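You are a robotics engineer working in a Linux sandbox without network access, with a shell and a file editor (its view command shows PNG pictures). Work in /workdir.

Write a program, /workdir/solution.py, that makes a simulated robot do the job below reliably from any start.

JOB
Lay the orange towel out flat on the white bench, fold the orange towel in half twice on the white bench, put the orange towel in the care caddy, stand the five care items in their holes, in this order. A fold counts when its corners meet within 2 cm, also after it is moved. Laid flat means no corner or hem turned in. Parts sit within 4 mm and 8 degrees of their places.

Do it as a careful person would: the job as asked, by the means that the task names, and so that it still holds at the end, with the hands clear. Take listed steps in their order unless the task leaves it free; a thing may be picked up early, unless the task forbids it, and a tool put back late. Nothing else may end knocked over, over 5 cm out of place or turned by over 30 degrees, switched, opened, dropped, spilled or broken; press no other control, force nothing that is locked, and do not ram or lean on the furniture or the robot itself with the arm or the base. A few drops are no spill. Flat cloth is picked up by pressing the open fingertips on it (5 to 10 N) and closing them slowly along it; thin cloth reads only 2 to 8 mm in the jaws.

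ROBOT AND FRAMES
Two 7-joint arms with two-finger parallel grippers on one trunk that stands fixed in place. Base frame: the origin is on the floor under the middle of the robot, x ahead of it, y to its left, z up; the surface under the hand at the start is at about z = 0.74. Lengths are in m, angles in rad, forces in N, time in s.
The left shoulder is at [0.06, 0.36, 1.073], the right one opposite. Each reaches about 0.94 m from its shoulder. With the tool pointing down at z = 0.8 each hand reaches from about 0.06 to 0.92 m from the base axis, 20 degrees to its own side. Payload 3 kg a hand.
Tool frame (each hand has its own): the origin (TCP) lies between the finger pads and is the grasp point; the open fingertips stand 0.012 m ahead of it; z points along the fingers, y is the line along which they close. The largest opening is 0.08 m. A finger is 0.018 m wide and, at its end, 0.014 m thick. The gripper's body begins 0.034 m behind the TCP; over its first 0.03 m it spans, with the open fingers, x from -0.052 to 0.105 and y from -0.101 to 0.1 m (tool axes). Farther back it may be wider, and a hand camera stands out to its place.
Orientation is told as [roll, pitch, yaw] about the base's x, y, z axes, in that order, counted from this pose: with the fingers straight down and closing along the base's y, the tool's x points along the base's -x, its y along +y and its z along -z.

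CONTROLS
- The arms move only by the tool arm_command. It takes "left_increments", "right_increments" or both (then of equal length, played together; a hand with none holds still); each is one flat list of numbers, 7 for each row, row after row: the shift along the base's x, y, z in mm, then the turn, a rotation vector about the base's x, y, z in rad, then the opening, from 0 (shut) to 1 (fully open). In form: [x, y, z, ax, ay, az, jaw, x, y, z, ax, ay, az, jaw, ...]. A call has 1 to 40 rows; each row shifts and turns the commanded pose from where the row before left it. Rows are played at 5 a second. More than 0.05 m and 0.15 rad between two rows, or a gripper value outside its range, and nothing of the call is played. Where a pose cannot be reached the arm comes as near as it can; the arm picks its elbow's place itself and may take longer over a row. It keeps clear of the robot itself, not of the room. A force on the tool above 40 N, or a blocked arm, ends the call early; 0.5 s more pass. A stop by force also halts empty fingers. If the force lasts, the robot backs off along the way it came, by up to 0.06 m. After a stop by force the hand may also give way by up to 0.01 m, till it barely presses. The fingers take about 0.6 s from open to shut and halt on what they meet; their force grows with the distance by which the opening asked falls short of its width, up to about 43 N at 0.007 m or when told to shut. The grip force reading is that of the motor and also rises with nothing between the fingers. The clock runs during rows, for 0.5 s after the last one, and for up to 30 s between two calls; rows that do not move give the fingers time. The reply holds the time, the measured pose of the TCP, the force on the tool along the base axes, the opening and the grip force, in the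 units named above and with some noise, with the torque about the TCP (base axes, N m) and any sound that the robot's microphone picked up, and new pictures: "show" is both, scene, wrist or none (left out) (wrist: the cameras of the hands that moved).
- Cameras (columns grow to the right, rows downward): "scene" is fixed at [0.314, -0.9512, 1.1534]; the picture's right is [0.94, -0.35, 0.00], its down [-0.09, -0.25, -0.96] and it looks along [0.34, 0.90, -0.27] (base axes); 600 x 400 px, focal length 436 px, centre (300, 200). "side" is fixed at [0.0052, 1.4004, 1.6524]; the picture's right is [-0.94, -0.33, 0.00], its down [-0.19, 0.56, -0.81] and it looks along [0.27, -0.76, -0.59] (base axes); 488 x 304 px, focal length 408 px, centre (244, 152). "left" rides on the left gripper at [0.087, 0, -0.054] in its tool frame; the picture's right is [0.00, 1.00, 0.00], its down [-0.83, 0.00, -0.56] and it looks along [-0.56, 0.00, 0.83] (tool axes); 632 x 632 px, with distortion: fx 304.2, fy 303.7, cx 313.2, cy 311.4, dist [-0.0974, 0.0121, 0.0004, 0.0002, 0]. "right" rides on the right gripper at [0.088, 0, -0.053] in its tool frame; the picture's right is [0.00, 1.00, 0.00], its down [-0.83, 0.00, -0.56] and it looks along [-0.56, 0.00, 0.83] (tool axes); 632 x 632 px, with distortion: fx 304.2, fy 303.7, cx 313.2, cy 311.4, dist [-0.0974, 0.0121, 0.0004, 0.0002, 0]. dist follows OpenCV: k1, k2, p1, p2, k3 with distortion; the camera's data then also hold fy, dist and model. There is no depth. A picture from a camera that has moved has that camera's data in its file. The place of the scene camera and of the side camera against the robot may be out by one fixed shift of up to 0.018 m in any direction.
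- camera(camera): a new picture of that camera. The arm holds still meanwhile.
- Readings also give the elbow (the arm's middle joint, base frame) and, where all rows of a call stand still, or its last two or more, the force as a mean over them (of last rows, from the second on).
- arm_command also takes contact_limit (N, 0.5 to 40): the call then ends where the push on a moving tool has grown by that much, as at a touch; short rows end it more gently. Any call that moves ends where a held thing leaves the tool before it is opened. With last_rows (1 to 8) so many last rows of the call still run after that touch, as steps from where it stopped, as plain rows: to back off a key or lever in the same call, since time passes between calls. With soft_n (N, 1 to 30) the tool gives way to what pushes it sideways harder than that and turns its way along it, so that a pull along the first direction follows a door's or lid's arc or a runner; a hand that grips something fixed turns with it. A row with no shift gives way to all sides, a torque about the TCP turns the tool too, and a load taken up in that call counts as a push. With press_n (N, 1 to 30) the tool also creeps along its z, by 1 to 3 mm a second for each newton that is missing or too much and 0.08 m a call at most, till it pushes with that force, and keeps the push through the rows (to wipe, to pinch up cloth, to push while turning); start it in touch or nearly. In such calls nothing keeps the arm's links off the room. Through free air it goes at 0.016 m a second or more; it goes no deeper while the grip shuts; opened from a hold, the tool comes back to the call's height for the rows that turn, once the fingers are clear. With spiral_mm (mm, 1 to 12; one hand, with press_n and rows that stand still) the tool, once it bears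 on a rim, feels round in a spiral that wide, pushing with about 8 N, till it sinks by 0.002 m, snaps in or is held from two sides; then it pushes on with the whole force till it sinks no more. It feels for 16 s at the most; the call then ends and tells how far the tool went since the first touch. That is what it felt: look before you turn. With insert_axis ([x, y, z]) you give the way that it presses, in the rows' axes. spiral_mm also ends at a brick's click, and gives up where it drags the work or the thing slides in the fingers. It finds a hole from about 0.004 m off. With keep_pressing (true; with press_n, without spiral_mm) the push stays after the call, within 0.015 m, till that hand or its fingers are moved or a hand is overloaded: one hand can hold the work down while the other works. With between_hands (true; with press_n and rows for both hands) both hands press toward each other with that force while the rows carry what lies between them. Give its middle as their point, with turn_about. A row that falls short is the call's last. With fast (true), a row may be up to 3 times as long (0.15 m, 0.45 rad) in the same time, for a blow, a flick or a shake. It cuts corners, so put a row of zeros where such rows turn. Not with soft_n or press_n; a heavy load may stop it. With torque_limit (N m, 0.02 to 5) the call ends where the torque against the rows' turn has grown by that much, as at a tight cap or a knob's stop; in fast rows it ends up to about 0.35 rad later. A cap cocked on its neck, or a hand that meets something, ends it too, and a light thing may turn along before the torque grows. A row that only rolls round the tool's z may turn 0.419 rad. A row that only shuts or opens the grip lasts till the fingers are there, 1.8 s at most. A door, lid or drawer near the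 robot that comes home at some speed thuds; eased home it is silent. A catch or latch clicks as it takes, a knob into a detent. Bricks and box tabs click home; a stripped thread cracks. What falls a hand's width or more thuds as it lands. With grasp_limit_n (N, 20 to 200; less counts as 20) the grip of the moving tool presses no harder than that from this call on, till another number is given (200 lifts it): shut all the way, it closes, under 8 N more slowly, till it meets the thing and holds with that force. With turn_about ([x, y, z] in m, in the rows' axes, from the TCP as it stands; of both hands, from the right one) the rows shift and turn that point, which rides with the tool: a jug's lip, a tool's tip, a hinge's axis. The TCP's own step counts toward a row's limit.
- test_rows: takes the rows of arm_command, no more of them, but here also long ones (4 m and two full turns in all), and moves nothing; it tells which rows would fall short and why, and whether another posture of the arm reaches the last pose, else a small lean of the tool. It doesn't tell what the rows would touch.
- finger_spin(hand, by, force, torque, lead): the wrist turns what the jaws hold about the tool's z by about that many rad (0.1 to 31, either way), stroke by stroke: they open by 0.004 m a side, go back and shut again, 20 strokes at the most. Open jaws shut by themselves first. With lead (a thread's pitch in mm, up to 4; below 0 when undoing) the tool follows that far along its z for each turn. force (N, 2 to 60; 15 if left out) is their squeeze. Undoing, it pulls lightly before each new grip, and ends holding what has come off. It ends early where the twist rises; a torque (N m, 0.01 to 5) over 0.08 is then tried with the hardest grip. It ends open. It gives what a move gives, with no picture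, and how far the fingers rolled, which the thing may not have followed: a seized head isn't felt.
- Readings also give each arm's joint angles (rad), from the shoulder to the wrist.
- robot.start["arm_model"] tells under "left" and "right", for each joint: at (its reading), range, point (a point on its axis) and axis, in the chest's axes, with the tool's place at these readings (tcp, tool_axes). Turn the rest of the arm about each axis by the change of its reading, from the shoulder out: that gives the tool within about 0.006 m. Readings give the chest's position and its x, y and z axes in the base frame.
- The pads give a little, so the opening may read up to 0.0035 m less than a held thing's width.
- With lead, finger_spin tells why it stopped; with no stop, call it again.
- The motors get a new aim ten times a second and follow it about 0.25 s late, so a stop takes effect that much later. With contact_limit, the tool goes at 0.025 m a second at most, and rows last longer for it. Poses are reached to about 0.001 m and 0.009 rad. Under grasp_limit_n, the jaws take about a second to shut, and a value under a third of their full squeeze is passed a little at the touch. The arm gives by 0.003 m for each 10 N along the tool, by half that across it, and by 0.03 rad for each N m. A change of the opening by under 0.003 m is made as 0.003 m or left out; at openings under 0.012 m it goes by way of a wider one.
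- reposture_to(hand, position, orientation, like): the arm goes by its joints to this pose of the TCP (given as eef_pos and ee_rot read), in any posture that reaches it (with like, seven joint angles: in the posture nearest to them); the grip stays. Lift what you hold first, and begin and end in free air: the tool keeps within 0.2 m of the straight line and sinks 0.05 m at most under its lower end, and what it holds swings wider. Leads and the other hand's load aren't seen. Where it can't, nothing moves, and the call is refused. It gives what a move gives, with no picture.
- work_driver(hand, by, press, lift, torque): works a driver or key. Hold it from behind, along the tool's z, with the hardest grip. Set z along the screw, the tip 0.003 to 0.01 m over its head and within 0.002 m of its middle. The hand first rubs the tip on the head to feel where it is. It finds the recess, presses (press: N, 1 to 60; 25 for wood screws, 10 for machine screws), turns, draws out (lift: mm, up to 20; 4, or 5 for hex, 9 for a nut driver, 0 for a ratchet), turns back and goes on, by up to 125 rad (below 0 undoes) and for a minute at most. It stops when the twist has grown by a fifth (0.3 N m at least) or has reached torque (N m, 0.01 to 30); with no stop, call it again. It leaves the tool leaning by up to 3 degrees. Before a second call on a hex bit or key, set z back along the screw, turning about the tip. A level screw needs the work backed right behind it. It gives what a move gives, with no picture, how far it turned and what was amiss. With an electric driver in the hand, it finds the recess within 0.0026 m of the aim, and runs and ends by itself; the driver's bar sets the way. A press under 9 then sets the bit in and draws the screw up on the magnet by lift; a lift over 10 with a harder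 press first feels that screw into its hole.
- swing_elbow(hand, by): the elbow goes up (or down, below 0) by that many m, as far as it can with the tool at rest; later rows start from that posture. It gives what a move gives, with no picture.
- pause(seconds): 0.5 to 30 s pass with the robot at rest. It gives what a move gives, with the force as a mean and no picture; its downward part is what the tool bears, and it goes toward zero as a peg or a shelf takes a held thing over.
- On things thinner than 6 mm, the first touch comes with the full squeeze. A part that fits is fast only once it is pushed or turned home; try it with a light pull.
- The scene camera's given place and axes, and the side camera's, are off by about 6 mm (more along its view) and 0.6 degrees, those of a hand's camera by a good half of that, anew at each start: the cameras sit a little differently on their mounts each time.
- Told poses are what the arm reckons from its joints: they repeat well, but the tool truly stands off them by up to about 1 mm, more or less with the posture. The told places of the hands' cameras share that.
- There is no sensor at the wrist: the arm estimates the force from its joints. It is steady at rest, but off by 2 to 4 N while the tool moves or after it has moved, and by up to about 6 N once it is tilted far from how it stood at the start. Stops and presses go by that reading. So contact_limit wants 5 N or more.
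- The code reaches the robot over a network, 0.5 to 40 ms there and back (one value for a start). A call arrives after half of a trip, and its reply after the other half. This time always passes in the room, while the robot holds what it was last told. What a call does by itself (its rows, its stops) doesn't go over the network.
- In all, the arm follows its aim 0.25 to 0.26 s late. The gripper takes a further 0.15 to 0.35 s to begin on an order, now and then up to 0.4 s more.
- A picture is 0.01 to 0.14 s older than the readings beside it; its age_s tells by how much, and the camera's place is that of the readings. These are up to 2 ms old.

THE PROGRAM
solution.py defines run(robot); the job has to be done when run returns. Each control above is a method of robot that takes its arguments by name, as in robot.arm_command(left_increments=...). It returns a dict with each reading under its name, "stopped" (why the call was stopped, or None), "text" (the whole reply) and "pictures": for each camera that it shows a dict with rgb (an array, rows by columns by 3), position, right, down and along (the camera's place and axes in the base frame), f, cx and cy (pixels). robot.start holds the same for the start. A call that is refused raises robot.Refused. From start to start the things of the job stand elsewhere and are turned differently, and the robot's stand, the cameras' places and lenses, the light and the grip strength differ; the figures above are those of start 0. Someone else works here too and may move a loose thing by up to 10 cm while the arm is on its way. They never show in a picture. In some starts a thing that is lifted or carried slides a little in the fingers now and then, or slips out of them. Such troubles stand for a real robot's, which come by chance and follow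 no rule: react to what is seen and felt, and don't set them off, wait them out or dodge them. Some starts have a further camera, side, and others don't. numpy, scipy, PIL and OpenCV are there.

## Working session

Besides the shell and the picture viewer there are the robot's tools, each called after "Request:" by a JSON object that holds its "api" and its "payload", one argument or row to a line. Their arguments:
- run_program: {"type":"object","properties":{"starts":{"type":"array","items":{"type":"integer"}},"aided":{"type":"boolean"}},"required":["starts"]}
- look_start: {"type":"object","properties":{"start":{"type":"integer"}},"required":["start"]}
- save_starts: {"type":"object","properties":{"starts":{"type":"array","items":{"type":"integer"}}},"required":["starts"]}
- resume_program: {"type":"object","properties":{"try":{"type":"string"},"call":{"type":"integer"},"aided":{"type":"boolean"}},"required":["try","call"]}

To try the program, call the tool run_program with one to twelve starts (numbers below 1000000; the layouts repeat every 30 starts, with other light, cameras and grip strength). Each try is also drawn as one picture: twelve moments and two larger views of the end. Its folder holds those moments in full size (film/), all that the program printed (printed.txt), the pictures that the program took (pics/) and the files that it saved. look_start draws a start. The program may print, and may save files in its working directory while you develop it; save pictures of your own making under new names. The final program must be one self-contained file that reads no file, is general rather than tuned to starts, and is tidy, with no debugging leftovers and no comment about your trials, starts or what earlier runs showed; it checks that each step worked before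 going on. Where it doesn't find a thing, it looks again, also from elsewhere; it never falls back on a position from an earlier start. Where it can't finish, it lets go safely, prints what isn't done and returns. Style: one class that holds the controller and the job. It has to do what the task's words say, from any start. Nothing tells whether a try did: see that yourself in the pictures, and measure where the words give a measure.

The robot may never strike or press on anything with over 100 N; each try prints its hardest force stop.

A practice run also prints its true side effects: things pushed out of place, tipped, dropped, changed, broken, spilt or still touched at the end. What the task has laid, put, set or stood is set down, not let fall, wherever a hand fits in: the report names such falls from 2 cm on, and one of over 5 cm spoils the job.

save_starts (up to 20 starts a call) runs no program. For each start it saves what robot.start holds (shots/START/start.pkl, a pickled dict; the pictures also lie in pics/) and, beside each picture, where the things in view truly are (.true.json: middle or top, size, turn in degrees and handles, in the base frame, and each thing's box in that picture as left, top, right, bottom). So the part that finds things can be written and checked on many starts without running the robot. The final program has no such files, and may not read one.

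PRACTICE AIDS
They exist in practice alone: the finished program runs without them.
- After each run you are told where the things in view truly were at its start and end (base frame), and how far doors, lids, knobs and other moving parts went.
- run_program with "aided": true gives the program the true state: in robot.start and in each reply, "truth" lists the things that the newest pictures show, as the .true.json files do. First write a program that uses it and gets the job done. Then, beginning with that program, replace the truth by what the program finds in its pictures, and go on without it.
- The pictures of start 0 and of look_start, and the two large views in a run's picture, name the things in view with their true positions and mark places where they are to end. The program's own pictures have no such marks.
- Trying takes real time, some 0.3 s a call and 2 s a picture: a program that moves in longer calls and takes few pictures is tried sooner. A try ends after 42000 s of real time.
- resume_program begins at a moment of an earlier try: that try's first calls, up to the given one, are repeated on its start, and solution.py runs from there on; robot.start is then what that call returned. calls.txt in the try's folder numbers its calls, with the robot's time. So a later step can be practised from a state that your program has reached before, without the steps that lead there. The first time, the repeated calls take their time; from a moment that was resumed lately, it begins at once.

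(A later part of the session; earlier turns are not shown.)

```bash
cd /workdir; cat dev/p3_fold.py dev/p9_tail.py dev/hooks.py dev/e21.py dev/build.sh dev/flow.sh
```

```text
    # ------------------------------------------------------------------ folding and stowing

    def fold_path(self, start, goal, marks):
        """Carries the hands to fractions of the way from start to goal, at heights over the bench."""
        self.move({h: [self.aloft(h, start[h][:2] + part * (goal[h][:2] - start[h][:2]), BENCH_Z + TIP + z,
                                  start[h][5] + part * (goal[h][2] - start[h][5])) for part, z in marks] for h in goal}, step=0.02)
        return all(self.holds_cloth(h) for h in goal)

    def sweep_off(self, hands, way, height):
        """Opens the hands just over the cloth and brushes the hem that stood between their fingers down flat."""
        at = {h: self.here(h) for h in hands}
        self.move({h: [self.aloft(h, at[h], BENCH_Z + TIP + height, at[h][5])] for h in hands}, step=0.02)
        self.set_jaws(hands, 0.022)
        self.move({h: [self.aloft(h, at[h][:2] + 0.04 * way, BENCH_Z + TIP + z, at[h][5]) for z in (height, 0.08)]
                   for h in hands}, step=0.012)

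    def corner_now(self, hand, corner):
        """Where a corner on the bench lies by a picture from where the hand stands."""
        outline = self.outline(self.snap(hand), corner["apex"], 0.1)
        if outline is not None:
            near = np.flatnonzero(np.linalg.norm(outline - corner["apex"], axis=1) < 0.04)
            if len(near):
                seen = self.tip_at(outline, near[np.argmin(outline[near] @ corner["inward"])], slice(20, 55))
                if abs(seen["angle"] - 90) < 15 and dist(seen["apex"], corner["apex"]) < 0.035:
                    return seen["apex"]
        return corner["apex"]

    def fold_lengthwise(self, outline):
        """Both hands carry the near hem over to the far one."""
        near, far = self.near_hem(outline), dict(zip(HANDS, self.corners(outline)[:1:-1]))
        grips = {h: self.grip_at(h, near[h], near[OTHER[h]]["point"]) for h in HANDS}
        if not self.take(near):
            return False
        start, target = {h: self.here(h) for h in HANDS}, {h: far[h]["apex"] for h in HANDS}
        for marks in (((0.15, 0.06), (0.5, 0.11), (0.8, 0.07), (0.86, 0.05)), ((1.0, 0.012),)):
            if len(marks) == 1:
                target = {h: self.corner_now(h, far[h]) for h in HANDS}
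            along = unit(target["left"] - target["right"])
            way = -perp(along)
            goal = {h: np.r_[target[h] + (grips[h][0] - near[h]["point"]) @ along * along - FLAP * way,
                             start[h][5] + wrap(heading(along) - start[h][5], np.pi)] for h in HANDS}
            if not self.fold_path(start, goal, marks):
                return False
        self.sweep_off(HANDS, way, 0.007)
        return True

    @staticmethod
    def ends_of(outline):
        """The middles of the folded towel's right and left end, and its widths there."""
        along = perp(toward(wrap(np.radians(cv2.minAreaRect((outline / PIXEL).astype(np.float32))[2]), np.pi / 2)))
        u, v = outline @ along, outline @ perp(along)
        middles, widths = [], []
        for depth in (u - u.min(), u.max() - u):
            sides = v[np.abs(depth - min(0.035, depth.max() / 2)) < 0.01]
            middle = (sides.max() + sides.min()) / 2
            end = u[(depth < depth.max() / 2) & (np.abs(v - middle) < 0.35 * np.ptp(sides))]
            middles.append((np.median(end) if len(end) else u[np.argmin(depth)]) * along + middle * perp(along))
            widths.append(np.ptp(sides))
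        return *middles, widths

    def take_end(self, outline, layers):
        """Slides the folded towel until its right end juts over the bench's edge, and takes that end by its faces.

        Returns the middles of both ends as they then lie, or None.
        """
        right, left, _ = self.ends_of(outline)
        length = dist(right, left)
        for _ in range(4):
            way = unit(left - right)
            right, yaw = left - length * way, heading(-perp(way))
            pull = (right[1] - self.right_y + OVERHANG) / way[1]
            if abs(pull) < 0.006:
                break
            spot = right + (0.065 - min(pull, 0)) * way
            self.jaw["right"] = PINCH_GAP
            self.travel("right", pose(spot, BENCH_Z + 0.07, yaw))
            if self.go("right", pose(spot, BENCH_Z + TIP + 0.012 + LAYER * layers, yaw), step=0.02, rest=1):
                self.press(["right"], layers)
                self.go("right", self.here("right") - np.r_[pull * way, 0, 0, 0, 0], step=0.008)
            self.go("right", self.raised("right", 0.06), step=0.02)
            right, left, _ = self.ends_of(self.look_at_towel())
        else:
            return None
        self.jaw["right"], lean = 0.05, 1.1 * way
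        self.travel("right", pose(right - 0.05 * way, BENCH_Z + 0.1, yaw, lean))
        if self.go("right", pose(right - 0.04 * way, BENCH_Z + 0.011, yaw, lean), step=0.03):
            self.go("right", pose(right + 0.013 * way, BENCH_Z + 0.009, yaw, lean), step=0.01, contact_limit=10)
            self.set_jaws(["right"], 0.0)
        if self.holds_cloth("right") and self.width("right") > 0.002:
            return right, left
        self.set_jaws(["right"], 0.05)
        self.go("right", *(pose(right - 0.05 * way, BENCH_Z + z, yaw, lean) for z in (0.011, 0.15)), step=0.03)
        return None

    def fold_across(self, outline):
        """The right hand carries the right end of the strip over to the left one."""
        ends = self.take_end(outline, 2)
        if ends is None:
            return False
        (right, left), at = ends, self.here("right")
        way = unit(left - right)
        flap = (at[:2] - right) @ way + TIP - 0.003
        self.go("right", pose(at[:2] + 0.025 * way, BENCH_Z + 0.06, at[5], 0.6 * way), step=0.015)
        goal = {"right": np.r_[left - flap * way, at[5]]}
        if not self.fold_path({"right": at}, goal, ((0.17, 0.09), (0.5, 0.15), (0.8, 0.09), (0.86, 0.06), (1.0, 0.016))):
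            return False
        self.sweep_off(["right"], way, 0.011)
        return True

    def stow(self, outline):
        """Lifts the packet by its fold, trails it over the rack and lays it in the caddy's compartment."""
        self.look_for_caddy()
        self.park("left", far=True)
        ends = self.take_end(outline, 4)
        if ends is None:
            return False
        at, way, along = self.here("right"), unit(ends[1] - ends[0]), self.caddy["along"]
        self.go("right", *(pose(at[:2] + shift * way, BENCH_Z + z, at[5], lean * way)
                           for shift, z, lean in ((0.0, 0.06, 0.7), (0.04, 0.16, 0.2), (0.12, 0.26, 0.0))), step=0.02)
        for marks, step in ((((0.19, 0.26), (0.19, 0.205)), 0.025),
                            (((0.08, 0.18), (0.0, 0.12), (-0.075, 0.07), (-0.1, 0.06), (-0.095, 0.03)), 0.015)):
            if not self.holds_cloth("right"):
                return False
            self.go("right", *(self.aloft("right", self.caddy_point(s, 0), BENCH_Z + z, heading(perp(along)))
                               for s, z in marks), step=step, rest=3)
        self.set_jaws(["right"], 0.024)
        self.go("right", *(self.here("right") + np.r_[-0.02 * along, z, 0, 0, 0] for z in (0.0, 0.1)), step=0.012)
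        return True

    def run(self):
        self.survey()
        self.lay_flat()


def run(robot):
    CaddyJob(robot).run()


# ======== development wrapper ========
import pickle, time, sys, traceback
np.set_printoptions(precision=3, suppress=True, linewidth=200)
LOG = open('log.txt', 'w')
def log(*a): print(*a, file=LOG, flush=True)
def short(v):
    if isinstance(v, Item): return v.name.split()[0]
        if 'rgb' in v: return '<pic>'
        if 'fault' in v: return 'tip%s a%.0f f%.1f l%.3f/%.3f' % (v['point'], v['angle'], v['fault'], *v['lengths'])
        return '{' + ', '.join('%s: %s' % (short(k), short(x)) for k, x in v.items()) + '}'
    if isinstance(v, np.ndarray): return str(v) if v.size < 13 else '<%s>' % (v.shape,)
    if isinstance(v, (list, tuple)): return '(' + ', '.join(short(x) for x in v) + ')'
    if isinstance(v, float): return '%.4f' % v
    return str(v)
class Dev(CaddyJob):
    n = 0; calls = 0; truth = None; t0 = time.time()
    def __init__(self, robot):
        if 'arm_model' not in robot.start:
            robot.start['arm_model'] = {h: {'point': [[0.06, 0.36 * SIDE[h], 0]] * 2} for h in HANDS}
        CaddyJob.__init__(self, robot)
        if 'MEM' in globals() and robot.start['time_s'] > 1:
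            self.__dict__.update({k: v for k, v in pickle.loads(MEM).items() if k not in ('jaw', 'n', 'calls')})
            self.calls = CALLS
            self.jaw = {h: 0.0 if self.width(h) < 0.012 else min(self.width(h), OPEN) for h in HANDS}
    def view(self, cam, name):
        p = self.call('camera', camera=cam)['pictures'][cam]; self.n += 1
        cv2.imwrite('my_%03d_%s_%s.png' % (self.n, cam, name), p['rgb'][:, :, ::-1]); t = self.thing('orange towel')
        log('   VIEW', self.n, '#%d' % self.calls, cam, name, t and (t['own_corners'], t['lies_open']))
    def call(self, control, **a):
        r = CaddyJob.call(self, control, **a); self.calls += 1; s = self.state
        if r.get('truth'): self.truth = r['truth']
        if control != 'camera':
            hs = [h for h in HANDS if h + '_increments' in a or a.get('hand') == h] or HANDS
            opt = {k: v for k, v in a.items() if 'increments' not in k}
            log('      #%d t=%.1f' % (self.calls, s['time_s']), *['%s%s F%s w%.4f g%.0f' % (h[0], self.here(h), s[h + '_force'], self.width(h), s[h + '_gripper_force']) for h in hs], opt or '', 'Q', *[np.round(s[h + '_joint angles'], 2) for h in hs])
            ex = [l for l in r['text'].split('\n') if l.strip() and not l.startswith(('time_s', 'left_', 'right_', 'chest ', 'left joints allow', 'right joints allow', 'stops so far'))]
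            if ex: log('      TEXT', ex)
        return r
    def find_items(self):
        places = CaddyJob.find_items(self); T = {x['name']: x for x in (self.truth or []) if 'centre' in x}
        log('ERRS', *['%s%s' % (i.name[:4], (1000 * (p - [*T[i.name]['centre'][:2], T[i.name]['foot_top_z'][0] + i.mark])).round(0).astype(int) if i.name in T else p) for i, p in places.items()], 'CADDY', 'care caddy' in T and (1000 * (self.caddy['middle'] - T['care caddy']['centre'][:2])).round(1))
        return places
    def thing(self, name):
        l = [x for x in (self.truth or []) if x['name'] == name]
        return l[-1] if l else None
    def snap(self, hand):
        p = CaddyJob.snap(self, hand); self.n += 1; f = sys._getframe(1)
        while f.f_code.co_name in ('look_down', 'w', 'look_at_towel', 'limited', '<listcomp>', '<genexpr>', 'look_over'): f = f.f_back
        q = dict(p); q['rgb'] = cv2.imencode('.png', p['rgb'])[1]
        pickle.dump(dict(pic=q, truth=self.truth, hand=hand, poses={h: self.here(h) for h in HANDS}, widths={h: self.width(h) for h in HANDS},
                         mem={k: v for k, v in self.__dict__.items() if k not in ('robot', 'state', 'truth')}), open('my_%03d_%s_%s.pkl' % (self.n, hand[0], f.f_code.co_name), 'wb'))
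        t = self.thing('orange towel')
        log('   PIC', self.n, '#%d' % self.calls, hand, f.f_code.co_name, t and (t['own_corners'], t['lies_open']))
        return p
def traced(name):
    fn = getattr(CaddyJob, name)
    def w(self, *a, **k):
        quiet = name in QUIET
        if not quiet: log('>', name, *[short(x) for x in a if not (isinstance(x, dict) and len(x) > 2 and isinstance(next(iter(x)), Item))], short(k) if k else '')
        r = fn(self, *a, **k)
        log('<', name, short(r), *(['w=%.4f' % self.width(a[0])] if name == 'pinch' else []), *([] if quiet else ['t=%.0f #%d real=%.0f' % (self.state['time_s'], self.calls, time.time() - self.t0)]))
        return r
    setattr(Dev, name, w)
QUIET = 'near_hem corner_now hem_line lies_on_top fit_edges next_corner best_hem lies_flat calibrate find_bench find_caddy'.split()
for _n in QUIET + 'stand insert set_upright set_down close_on take_lowest lowest_point open_out spread take take_fold smooth fold_lengthwise fold_across stow drag_to_edge take_end take_diagonal lay_flat'.split() + globals().get('MORE', []):
    if hasattr(CaddyJob, _n): traced(_n)
def run(robot):
    job = Dev(robot)
    try:
        globals().get('experiment', Dev.run)(job)
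    except Exception:
        log(traceback.format_exc()); print(traceback.format_exc().strip().split('\n')[-1])
    log('END', short({k: v for k, v in job.__dict__.items() if k in ('mount', 'near_x', 'right_y', 'caddy')}))
def tstate(job, name, cam='right'):
    if cam: job.call('camera', camera=cam)
    t = job.thing('orange towel')
    if not t: return
    T = np.array(t['own_corners']); job.T0 = getattr(job, 'T0', None)
    if name == 'flat':
        job.T0 = [np.argmax(T[:, :2] @ d) for d in ([-1, 1], [-1, -1], [1, -1], [1, 1])]
    T = T[job.T0 or [0, 1, 2, 3]]; m = lambda a, b: '%s=%.0f' % ((1000 * (T[a] - T[b])).round().astype(int), 1000 * dist(T[a], T[b]))
    log('STATE', name, 'L', m(0, 3), 'R', m(1, 2), 'in', m(1, 0), 'out', m(2, 3), 'z', (1000 * (T[:, 2] - .741)).round().astype(int), 'w %.1f %.1f' % (1000 * job.width('left'), 1000 * job.width('right')), '|', T[:, :2].ravel())
RNG = np.random.default_rng()
def truth_near(job):
    T = np.array(job.thing('orange towel')['own_corners'])[job.T0]
    return {'left': T[0], 'right': T[1]}, T
def cycles(job, n):
    for _ in range(n):
        near, T = truth_near(job); along = unit(near['left'][:2] - near['right'][:2]); way = -perp(along)
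        par = {h: (RNG.choice([.008, .012, .017, .024]), RNG.choice([.014, .018, .022, .026])) for h in HANDS}
        G = lambda: {h: (near[h][:2] - SIDE[h] * par[h][0] * along + (par[h][1] - PINCH_GAP / 2) * way, -SIDE[h] * along, way) for h in HANDS}
        g = G()
        if not all(job.can_pinch(h, g[h]) for h in HANDS):
            par['left'] = (.024, par['left'][1]); g = G()
            if not all(job.can_pinch(h, g[h]) for h in HANDS): return
        for h in HANDS:
            if dist(job.here(h)[:2], g[h][0]) > .04: job.hover(h, g[h])
        for h in HANDS: job.snap(h)
        sides = dist(T[0, :2], T[3, :2]), dist(T[1, :2], T[2, :2]), dist(T[0, :2], T[1, :2])
        job.pinch(g); H = [h for h in HANDS if job.holds_cloth(h)]; at = {h: job.here(h) for h in H}
        if H:
            job.move({h: [at[h] + np.r_[.03 * way, .04, 0, 0, 0]] for h in H}, step=.02)
            for h in H: job.snap(h)
        now = truth_near(job)[0]
        for i, h in enumerate(HANDS):
            d = now[h] - job.here(h)[:3]
            log('PINCH', h[0], '%.0f %.0f z0 %.0f side %.0f hem %.0f held %d w %.1f g %.0f off %.0f %.0f %.0f pic %d' % (1000 * par[h][0], 1000 * par[h][1], 1000 * (near[h][2] - .741), 1000 * sides[i], 1000 * sides[2], h in H, 1000 * job.width(h), job.state[h + '_gripper_force'], 1000 * d[:2] @ way, 1000 * SIDE[h] * d[:2] @ along, 1000 * d[2], job.n - (len(H) == 2 and i == 0)))
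        if H:
            job.move({h: [at[h] + np.r_[.01 * way, .012, 0, 0, 0]] for h in H}, step=.02); job.let_go(H)
        job.call('camera', camera='right'); near, T = truth_near(job)
        if min(dist(T[0, :2], T[3, :2]), dist(T[1, :2], T[2, :2])) < .278 or dist(T[0, :2], T[1, :2]) < .38:
            job.park('left'); job.smooth(job.corners(job.look_at_towel())[:2]); job.look_at_towel()
            near, T = truth_near(job)
            if min(dist(T[0, :2], T[3, :2]), dist(T[1, :2], T[2, :2])) < .27: return
def experiment(job):
    job.survey()
    orig = Dev.look_at_towel; cap = [560]
    def limited(self, *a):
        if self.state['time_s'] > cap[0]: raise Unfinished('time')
        return orig(self, *a)
    Dev.look_at_towel = limited
    o = job.lay_flat(); tstate(job, 'flat', None); t0 = job.state['time_s']; cap[0] = 900
    print('FLAT at', t0)
    cycles(job, int(np.clip((560 - t0) / 30, 0, 10)))
    if t0 < 530:
        o = job.lay_flat(); tstate(job, 'flat', None)
    fp = Dev.fold_path
    def w(self, start, goal, marks):
        r = fp(self, start, goal, marks); tstate(self, 'carried'); log('   TCP', *[self.here(h)[:3] for h in goal]); return r
    Dev.fold_path = w
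    if not job.fold_lengthwise(o): return
    job.snap('left'); job.snap('right'); tstate(job, 'fold1', None)
    job.park('left'); o = job.look_at_towel(); log('ENDS', job.ends_of(o))
    if not job.fold_across(o): return
    job.snap('right'); o = job.look_at_towel(); tstate(job, 'fold2', None); log('ENDS', job.ends_of(o))
    job.stow(o); job.look_down('right', job.caddy['middle'], 0.35); tstate(job, 'stowed', None)
#!/bin/bash
# build.sh [experiment.py|-] [RUN CALL]  |  build.sh final
cd /workdir/dev
cat p[0-9]_*.py > job.py
if [ "$1" = final ]; then cp job.py ../solution.py; else
  cat job.py hooks.py > ../solution.py
  if [ -n "$1" -a "$1" != - ]; then cat $1 >> ../solution.py; fi
  if [ -n "$2" ]; then python3 mem.py $2 $3 >> ../solution.py; fi
fi
python3 -m py_compile ../solution.py && echo built; date
#!/bin/bash
# flow.sh RUN : one line per start with the steps and their outcomes
for d in /workdir/runs/$1*; do echo -n "$(basename $d | cut -d_ -f2): "; grep -E "^< |TEXT" $d/log.txt | grep -vE "calibrate|hem_line|find_|lies_flat F|fit_edges|open_out|take_diag|Move|allow" | awk '/TEXT/{if(/force/)printf "!F "; else if(/left the tool/)printf "!L "; else printf "!%s ",$2 $3 $4; next} {n=$2; r=$3; c=$(NF-1); if(n=="near_hem"||n=="next_corner"||n=="lies_on_top") printf "%s%s ",(n=="lies_on_top"?"top":substr(n,1,4)),(r=="None"||r=="False"?"-":"+"); else printf "%s%s%s ",n,(r=="False"?"-":""),c}'; echo; done
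```

```bash
cd /workdir/dev; ./flow.sh 045; echo; for d in ../runs/045*; do echo "== $(basename $d)"; grep -B1 -E "TEXT.*force" $d/log.txt | cut -c1-330; done
```

```text
start0: near- take#24 lowest_point#32 take_lowest#34 lowest_point#43 take_lowest#45 spread#49 next+ top+ take#63 spread#68 lies_flatlies_flat smooth#81 lies_flatlies_flat near+ lay_flat#83 !F !F lies_flatlies_flat smooth#159 lies_flatlies_flat near+ lay_flat#161 near+ !F !F take#171 corner_now[0.591 corner_now0.632 fold_lengthwise#180 take_end#200 fold_across#206 take_end#226 stow#231 
start1: near- take#23 lowest_point#31 take_lowest#33 lowest_point#42 take_lowest#44 spread#48 next+ top+ !L take#62 spread#67 lies_flatlies_flat smooth#81 near+ take#95 spread#100 near+ !L take#116 spread#121 lies_flatlies_flat smooth#134 lies_flatlies_flat near+ lay_flat#136 !L !L !L !L !L smooth#256 lies_flatlies_flat smooth#266 lies_flatlies_flat near+ lay_flat#268 near+ !F take#278 corner_now-0.11 corner_now0.594 fold_lengthwise#287 take_end#308 fold_across-#308 
start10: near- take#22 lowest_point#30 lowest_point#39 lowest_point#48 lowest_point#58 take_lowest#60 lowest_point#69 take_lowest#71 spread#75 next+ top+ take#90 spread-#93 !L near- take#115 lowest_point#123 lowest_point#132 take_lowest#134 lowest_point#143 take_lowest#145 spread#149 next+ top- take_fold#162 spread#167 next+ top+ !L take#182 spread#187 lies_flatlies_flat smooth#200 near+ !L take#224 spread#229 lies_flatlies_flat smooth#243 lies_flatlies_flat near+ lay_flat#246 near+ !L take#267 corner_now0.578 corner_now0.57 fold_lengthwise#276 take_end#294 fold_across#300 take_end#321 stow#326 
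start12: near- !L take#23 lowest_point#31 take_lowest#33 lowest_point#42 lowest_point#51 take_lowest#53 spread#57 next+ top- take_fold#70 spread#75 next+ !['righthandout top+ take#100 spread#105 near+ take#121 spread#126 lies_flatlies_flat smooth#139 lies_flatlies_flat near+ lay_flat#141 smooth#202 lies_flatlies_flat smooth#215 lies_flatlies_flat near+ lay_flat#218 near+ !L take#239 corner_now0.556 corner_now0.58 fold_lengthwise#248 take_end#266 fold_across#272 take_end#292 stow#297 
start13: near- take#22 lowest_point#30 take_lowest#32 lowest_point#41 take_lowest#43 spread#47 next+ top+ take#61 spread#66 near+ take#91 spread#96 lies_flatlies_flat smooth#110 near+ !L take#123 spread#128 lies_flatlies_flat smooth#141 near+ !L take#164 spread#169 lies_flatlies_flat smooth#182 lies_flatlies_flat near+ lay_flat#185 !L !L lies_flatlies_flat !['righthandout smooth#244 lies_flatlies_flat near+ lay_flat#247 near+ !F take#267 corner_now0.59 corner_now0.541 fold_lengthwise#276 take_end#295 fold_across#301 take_end#320 stow#325 
start14: near- take#22 lowest_point#30 lowest_point#39 take_lowest#41 lowest_point#50 lowest_point#59 take_lowest#61 spread#65 next+ top- !L take_fold#77 spread#82 next+ top+ take#96 spread#101 near+ take#118 spread#123 lies_flatlies_flat smooth#136 lies_flatlies_flat near+ lay_flat#138 !L !L smooth#213 !F !F lies_flatlies_flat smooth#245 lies_flatlies_flat near+ lay_flat#247 near+ !F take#257 corner_now0.583 corner_now0.604 !L fold_lengthwise-#263 
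start19: near- take#24 lowest_point#32 take_lowest#34 lowest_point#43 lowest_point#52 take_lowest#54 spread#58 next+ top+ take#71 spread#76 lies_flatlies_flat smooth#89 lies_flatlies_flat near+ lay_flat#91 !F !L smooth#134 smooth#164 smooth#192 lies_flatlies_flat smooth#202 lies_flatlies_flat near+ lay_flat#204 near+ !L take#216 corner_now[0.612 corner_now-0.36 fold_lengthwise#225 take_end#245 fold_across-#245 
start2: near- take#23 lowest_point#31 take_lowest#33 lowest_point#42 take_lowest#44 spread#48 next+ top+ !L take#71 spread#76 near+ !L take#93 spread#98 lies_flatlies_flat smooth#111 lies_flatlies_flat near+ lay_flat#114 lies_flatlies_flat smooth#158 near+ !F !L !F !F take#196 spread#201 near+ !F !F take#235 spread#240 near+ !L !L take#266 spread#271 lies_flatlies_flat smooth#284 lies_flatlies_flat near+ lay_flat#287 near+ take#297 corner_now0.583 corner_now0.589 fold_lengthwise#306 take_end#326 fold_across-#326 
start20: near- take#23 lowest_point#31 take_lowest#33 lowest_point#42 take_lowest#44 spread#48 next+ top- take_fold#61 spread#66 next+ top+ !L take#81 spread#86 near+ !L take#114 spread#119 lies_flatlies_flat smooth#132 lies_flatlies_flat near+ lay_flat#134 !L lies_flatlies_flat smooth#180 lies_flatlies_flat near+ lay_flat#183 near+ !F !L take#206 corner_now0.62 corner_now0.631 !L fold_lengthwise-#212 
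start22: near- take#24 lowest_point#32 take_lowest#34 lowest_point#43 take_lowest#45 spread#49 next+ top+ take#73 spread#78 lies_flatlies_flat smooth#93 lies_flatlies_flat near+ lay_flat#95 smooth#120 !F !L smooth#180 lies_flatlies_flat smooth#193 lies_flatlies_flat near+ lay_flat#196 near+ take#206 corner_now0.56 corner_now0.586 fold_lengthwise#215 take_end#234 fold_across#240 take_end#259 stow#264 
start3: near- take#22 lowest_point#30 take_lowest#32 !L take_lowest-#37 !['lefthandout 
start4: near- !L take#24 lowest_point#32 take_lowest#34 lowest_point#47 lowest_point#52 take_lowest#54 spread#58 next+ top+ take#72 spread#77 near+ !L !L !F !F take#122 spread#127 near+ !L take#144 spread#149 near+ take#165 spread#170 near+ take#186 spread#191 near+ !L take#217 spread#222 take#235 lowest_point#243 take_lowest#245 lowest_point#254 take_lowest#256 spread#260 

== 045_start0
      #91 t=192.2 l[ 0.389 -0.004  0.754  0.     0.002 -1.613] F[-0.3, 0.7, 0.2] w0.0075 g0 r[ 0.374 -0.379  0.753  0.004  0.003  1.527] F[0.4, -1.5, 5.5] w0.0065 g0  Q [ 1.33  0.56 -0.39  2.34  0.65  0.34 -1.24] [-0.07  0.31  0.06  2.91  0.2  -0.08 -1.74]
      TEXT ['stopped in row 3 (right hand): the force on the tool passed its limit at 50 N (the readings are from after the stop); the commanded pose is now the measured one']
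--
      #124 t=229.3 l[ 0.364 -0.001  0.754  0.005 -0.007 -1.609] F[0.6, 0.8, 2.1] w0.0074 g0 r[ 0.359 -0.375  0.754  0.007  0.005  1.527] F[0.9, -0.6, 0.2] w0.0081 g0  Q [ 1.35  0.52 -0.36  2.4   0.67  0.29 -1.23] [-0.12  0.3   0.2   2.94  0.5  -0.11 -1.96]
      TEXT ['stopped in row 3 (right hand): the force on the tool passed its limit at 60 N (the readings are from after the stop); the commanded pose is now the measured one']
--
      #168 t=307.9 l[ 0.341 -0.006  0.754  0.005 -0.007 -1.59 ] F[-1.3, -0.4, 1.8] w0.0357 g0 r[ 0.336 -0.373  0.755 -0.005  0.005 -0.068] F[-1.2, 0.7, 3.0] w0.0357 g0  Q [ 1.42  0.52 -0.38  2.44  0.71  0.28 -1.2 ] [-1.74 -0.63  2.15  2.84  1.7   0.52 -1.14]
      TEXT ['stopped in row 4 (right hand): the force on the tool passed its limit at 68 N (the readings are from after the stop); the commanded pose is now the measured one']
      #169 t=308.5 l[ 0.341 -0.006  0.754  0.007 -0.007 -1.591] F[-0.8, 1.4, 0.9] w0.0268 g0 r[ 0.336 -0.373  0.754 -0.005  0.004 -0.068] F[-1.0, -1.2, 1.4] w0.0357 g0  Q [ 1.42  0.52 -0.38  2.44  0.71  0.28 -1.2 ] [-1.74 -0.63  2.16  2.83  1.7   0.53 -1.14]
      TEXT ['stopped in row 1 (right hand): the force on the tool passed its limit at 53 N (the readings are from after the stop); the commanded pose is now the measured one']
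== 045_start1
      #275 t=517.2 l[ 0.286 -0.131  0.754  0.005 -0.003 -1.442] F[0.2, 0.9, 0.7] w0.0363 g0 r[ 0.305 -0.495  0.754  0.005  0.007  0.009] F[-0.2, 1.0, 1.5] w0.0366 g0  Q [ 0.74  0.62  0.35  2.18 -0.53  0.41  0.07] [-2.59 -0.43  2.47  2.82  1.65  0.27 -1.74]
      TEXT ['stopped in row 4 (right hand): the force on the tool passed its limit at 58 N (the readings are from after the stop); the commanded pose is now the measured one']
== 045_start10
== 045_start12
== 045_start13
      #254 t=580.9 l[ 0.298 -0.183  0.754  0.009 -0.003 -1.628] F[1.6, 1.5, 2.1] w0.0357 g0 r[ 0.276 -0.539  0.754  0.012  0.001  1.517] F[1.4, 0.3, -1.1] w0.0363 g0  Q [ 0.76  0.72  0.37  1.99 -0.53  0.52 -0.12] [-2.6  -0.5   2.31  2.82  1.69  0.37 -3.43]
      TEXT ['stopped in row 4 (right hand): the force on the tool passed its limit at 50 N (the readings are from after the stop); the commanded pose is now the measured one']
== 045_start14
      #226 t=433.9 l[ 0.321 -0.065  0.754  0.007  0.    -1.564] F[0.6, 0.7, 2.0] w0.0068 g0 r[ 0.336 -0.412  0.755 -0.     0.002  1.59 ] F[-2.5, 1.3, 1.7] w0.0068 g0  Q [ 0.67  0.54  0.28  2.33 -0.49  0.32 -0.18] [-1.88 -0.64  2.16  2.83  1.7   0.53 -2.93]
      TEXT ['stopped in row 3 (right hand): the force on the tool passed its limit at 57 N (the readings are from after the stop); the commanded pose is now the measured one']
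      #227 t=434.4 l[ 0.321 -0.065  0.754  0.007  0.    -1.562] F[0.4, 1.0, 1.7] w0.0019 g32 r[ 0.337 -0.412  0.754  0.003  0.003  1.588] F[0.0, 2.0, 4.9] w0.0019 g32  Q [ 0.67  0.54  0.28  2.34 -0.49  0.32 -0.18] [-1.89 -0.64  2.16  2.82  1.71  0.53 -2.94]
      TEXT ['stopped in row 1 (right hand): the force on the tool passed its limit at 53 N (the readings are from after the stop); the commanded pose is now the measured one']
--
      #254 t=488.7 l[ 0.307 -0.054  0.754  0.007 -0.002 -1.501] F[0.7, 1.1, 2.1] w0.0365 g0 r[ 0.335 -0.423  0.755 -0.002  0.012  0.007] F[-1.8, 2.2, 0.1] w0.0365 g0  Q [ 0.67  0.52  0.28  2.39 -0.52  0.29 -0.08] [-1.93 -0.64  2.15  2.82  1.69  0.54 -1.39]
      TEXT ['stopped in row 4 (right hand): the force on the tool passed its limit at 62 N (the readings are from after the stop); the commanded pose is now the measured one']
== 045_start19
      #100 t=206.8 l[ 0.409 -0.007  0.754  0.006  0.001 -1.665] F[-0.5, 0.4, 0.9] w0.0091 g2 r[ 0.377 -0.349  0.755  0.002  0.004  1.482] F[0.2, 0.5, -0.2] w0.0078 g1  Q [ 1.31  0.59 -0.41  2.29  0.64  0.37 -1.31] [ 0.04  0.3   0.08  2.9   0.34 -0.06 -1.71]
      TEXT ['stopped in row 3 (right hand): the force on the tool passed its limit at 55 N (the readings are from after the stop); the commanded pose is now the measured one']
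== 045_start2
      #169 t=350.1 l[ 0.307 -0.184  0.754  0.    -0.002 -3.082] F[-0.8, -0.3, 0.9] w0.0359 g0 r[ 0.319 -0.569  0.754 -0.002  0.005  0.05 ] F[1.5, -1.7, 0.2] w0.0360 g0  Q [ 0.78  0.73  0.35  1.97 -0.47  0.52 -1.62] [-0.54  0.32  0.02  2.82  0.62 -0.   -1.2 ]
      TEXT ['stopped in row 2 (right hand): the force on the tool passed its limit at 51 N (the readings are from after the stop); the commanded pose is now the measured one']
--
      #181 t=369.6 l[ 0.308 -0.19   0.754  0.002 -0.005 -3.082] F[-0.9, 0.4, 0.8] w0.0359 g0 r[ 0.314 -0.566  0.754  0.002  0.008  0.051] F[0.4, -1.8, 1.1] w0.0359 g0  Q [ 0.77  0.74  0.36  1.96 -0.49  0.53 -1.61] [-0.52  0.32  0.02  2.82  0.78  0.   -1.33]
      TEXT ['stopped in row 2 (right hand): the force on the tool passed its limit at 58 N (the readings are from after the stop); the commanded pose is now the measured one']
--
      #194 t=398.4 l[ 0.307 -0.201  0.754 -0.002 -0.004 -3.084] F[-0.8, -0.7, 1.7] w0.0078 g0 r[ 0.306 -0.56   0.754 -0.     0.002  0.049] F[2.1, 0.8, 2.8] w0.0065 g1  Q [ 0.76  0.77  0.38  1.91 -0.5   0.56 -1.6 ] [-0.52  0.33  0.06  2.83  0.93 -0.02 -1.44]
      TEXT ['stopped in row 3 (right hand): the force on the tool passed its limit at 46 N (the readings are from after the stop); the commanded pose is now the measured one']
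--
      #215 t=448.5 l[ 0.311 -0.228  0.755  0.009 -0.003 -2.152] F[-0.6, 0.4, 0.7] w0.0362 g0 r[ 0.307 -0.542  0.754 -0.002  0.008 -0.016] F[0.5, -0.6, 4.4] w0.0355 g0  Q [ 0.93  0.78  0.24  1.81 -0.33  0.58 -0.78] [-0.6   0.32  0.15  2.88  0.76 -0.06 -1.2 ]
      TEXT ['stopped in row 1 (right hand): the force on the tool passed its limit at 50 N (the readings are from after the stop); the commanded pose is now the measured one']
--
      #224 t=466.2 r[ 0.306 -0.54   0.754  0.002  0.009 -0.015] F[-1.4, -1.9, 1.5] w0.0364 g0  Q [-0.58  0.32  0.16  2.86  0.92 -0.05 -1.33]
      TEXT ['stopped in row 4 (right hand): the force on the tool passed its limit at 61 N (the readings are from after the stop); the commanded pose is now the measured one']
== 045_start20
      #192 t=395.0 l[ 0.363 -0.129  0.754  0.002 -0.004 -3.117] F[0.2, -2.2, 0.7] w0.0360 g0 r[ 0.363 -0.514  0.754 -0.004  0.014  0.019] F[0.8, 2.7, 1.6] w0.0365 g0  Q [ 0.73  0.66  0.26  2.07 -0.38  0.45 -1.84] [-0.1   0.35 -0.15  2.76  0.96  0.08 -1.22]
      TEXT ['stopped in row 3 (right hand): the force on the tool passed its limit at 70 N (the readings are from after the stop); the commanded pose is now the measured one']
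== 045_start22
      #131 t=263.0 l[ 0.347 -0.076  0.754 -0.002  0.004 -1.567] F[-1.2, -0.6, 3.7] w0.0017 g11 r[ 0.354 -0.439  0.755  0.002 -0.007  1.581] F[0.5, 0.2, 1.6] w0.0000 g3  Q [ 0.65  0.58  0.29  2.25 -0.45  0.37 -0.26] [-0.26  0.3   0.15  2.91  0.61 -0.09 -2.3 ]
      TEXT ['stopped in row 1 (right hand): the force on the tool passed its limit at 48 N (the readings are from after the stop); the commanded pose is now the measured one']
== 045_start3
== 045_start4
      #109 t=216.3 r[ 0.402 -0.363  0.754 -0.002 -0.     1.621] F[-1.7, -1.3, 5.8] w0.0363 g0  Q [-0.08  0.33 -0.01  2.83 -0.32 -0.01 -1.39]
      TEXT ['stopped in row 1 (right hand): the force on the tool passed its limit at 49 N (the readings are from after the stop); the commanded pose is now the measured one']
--
      #119 t=234.4 r[ 0.409 -0.362  0.754 -0.     0.002  1.621] F[-0.9, -1.1, 0.9] w0.0354 g1  Q [-0.13  0.34  0.02  2.8  -0.43  0.01 -1.31]
      TEXT ['stopped in row 4 (right hand): the force on the tool passed its limit at 66 N (the readings are from after the stop); the commanded pose is now the measured one']
```

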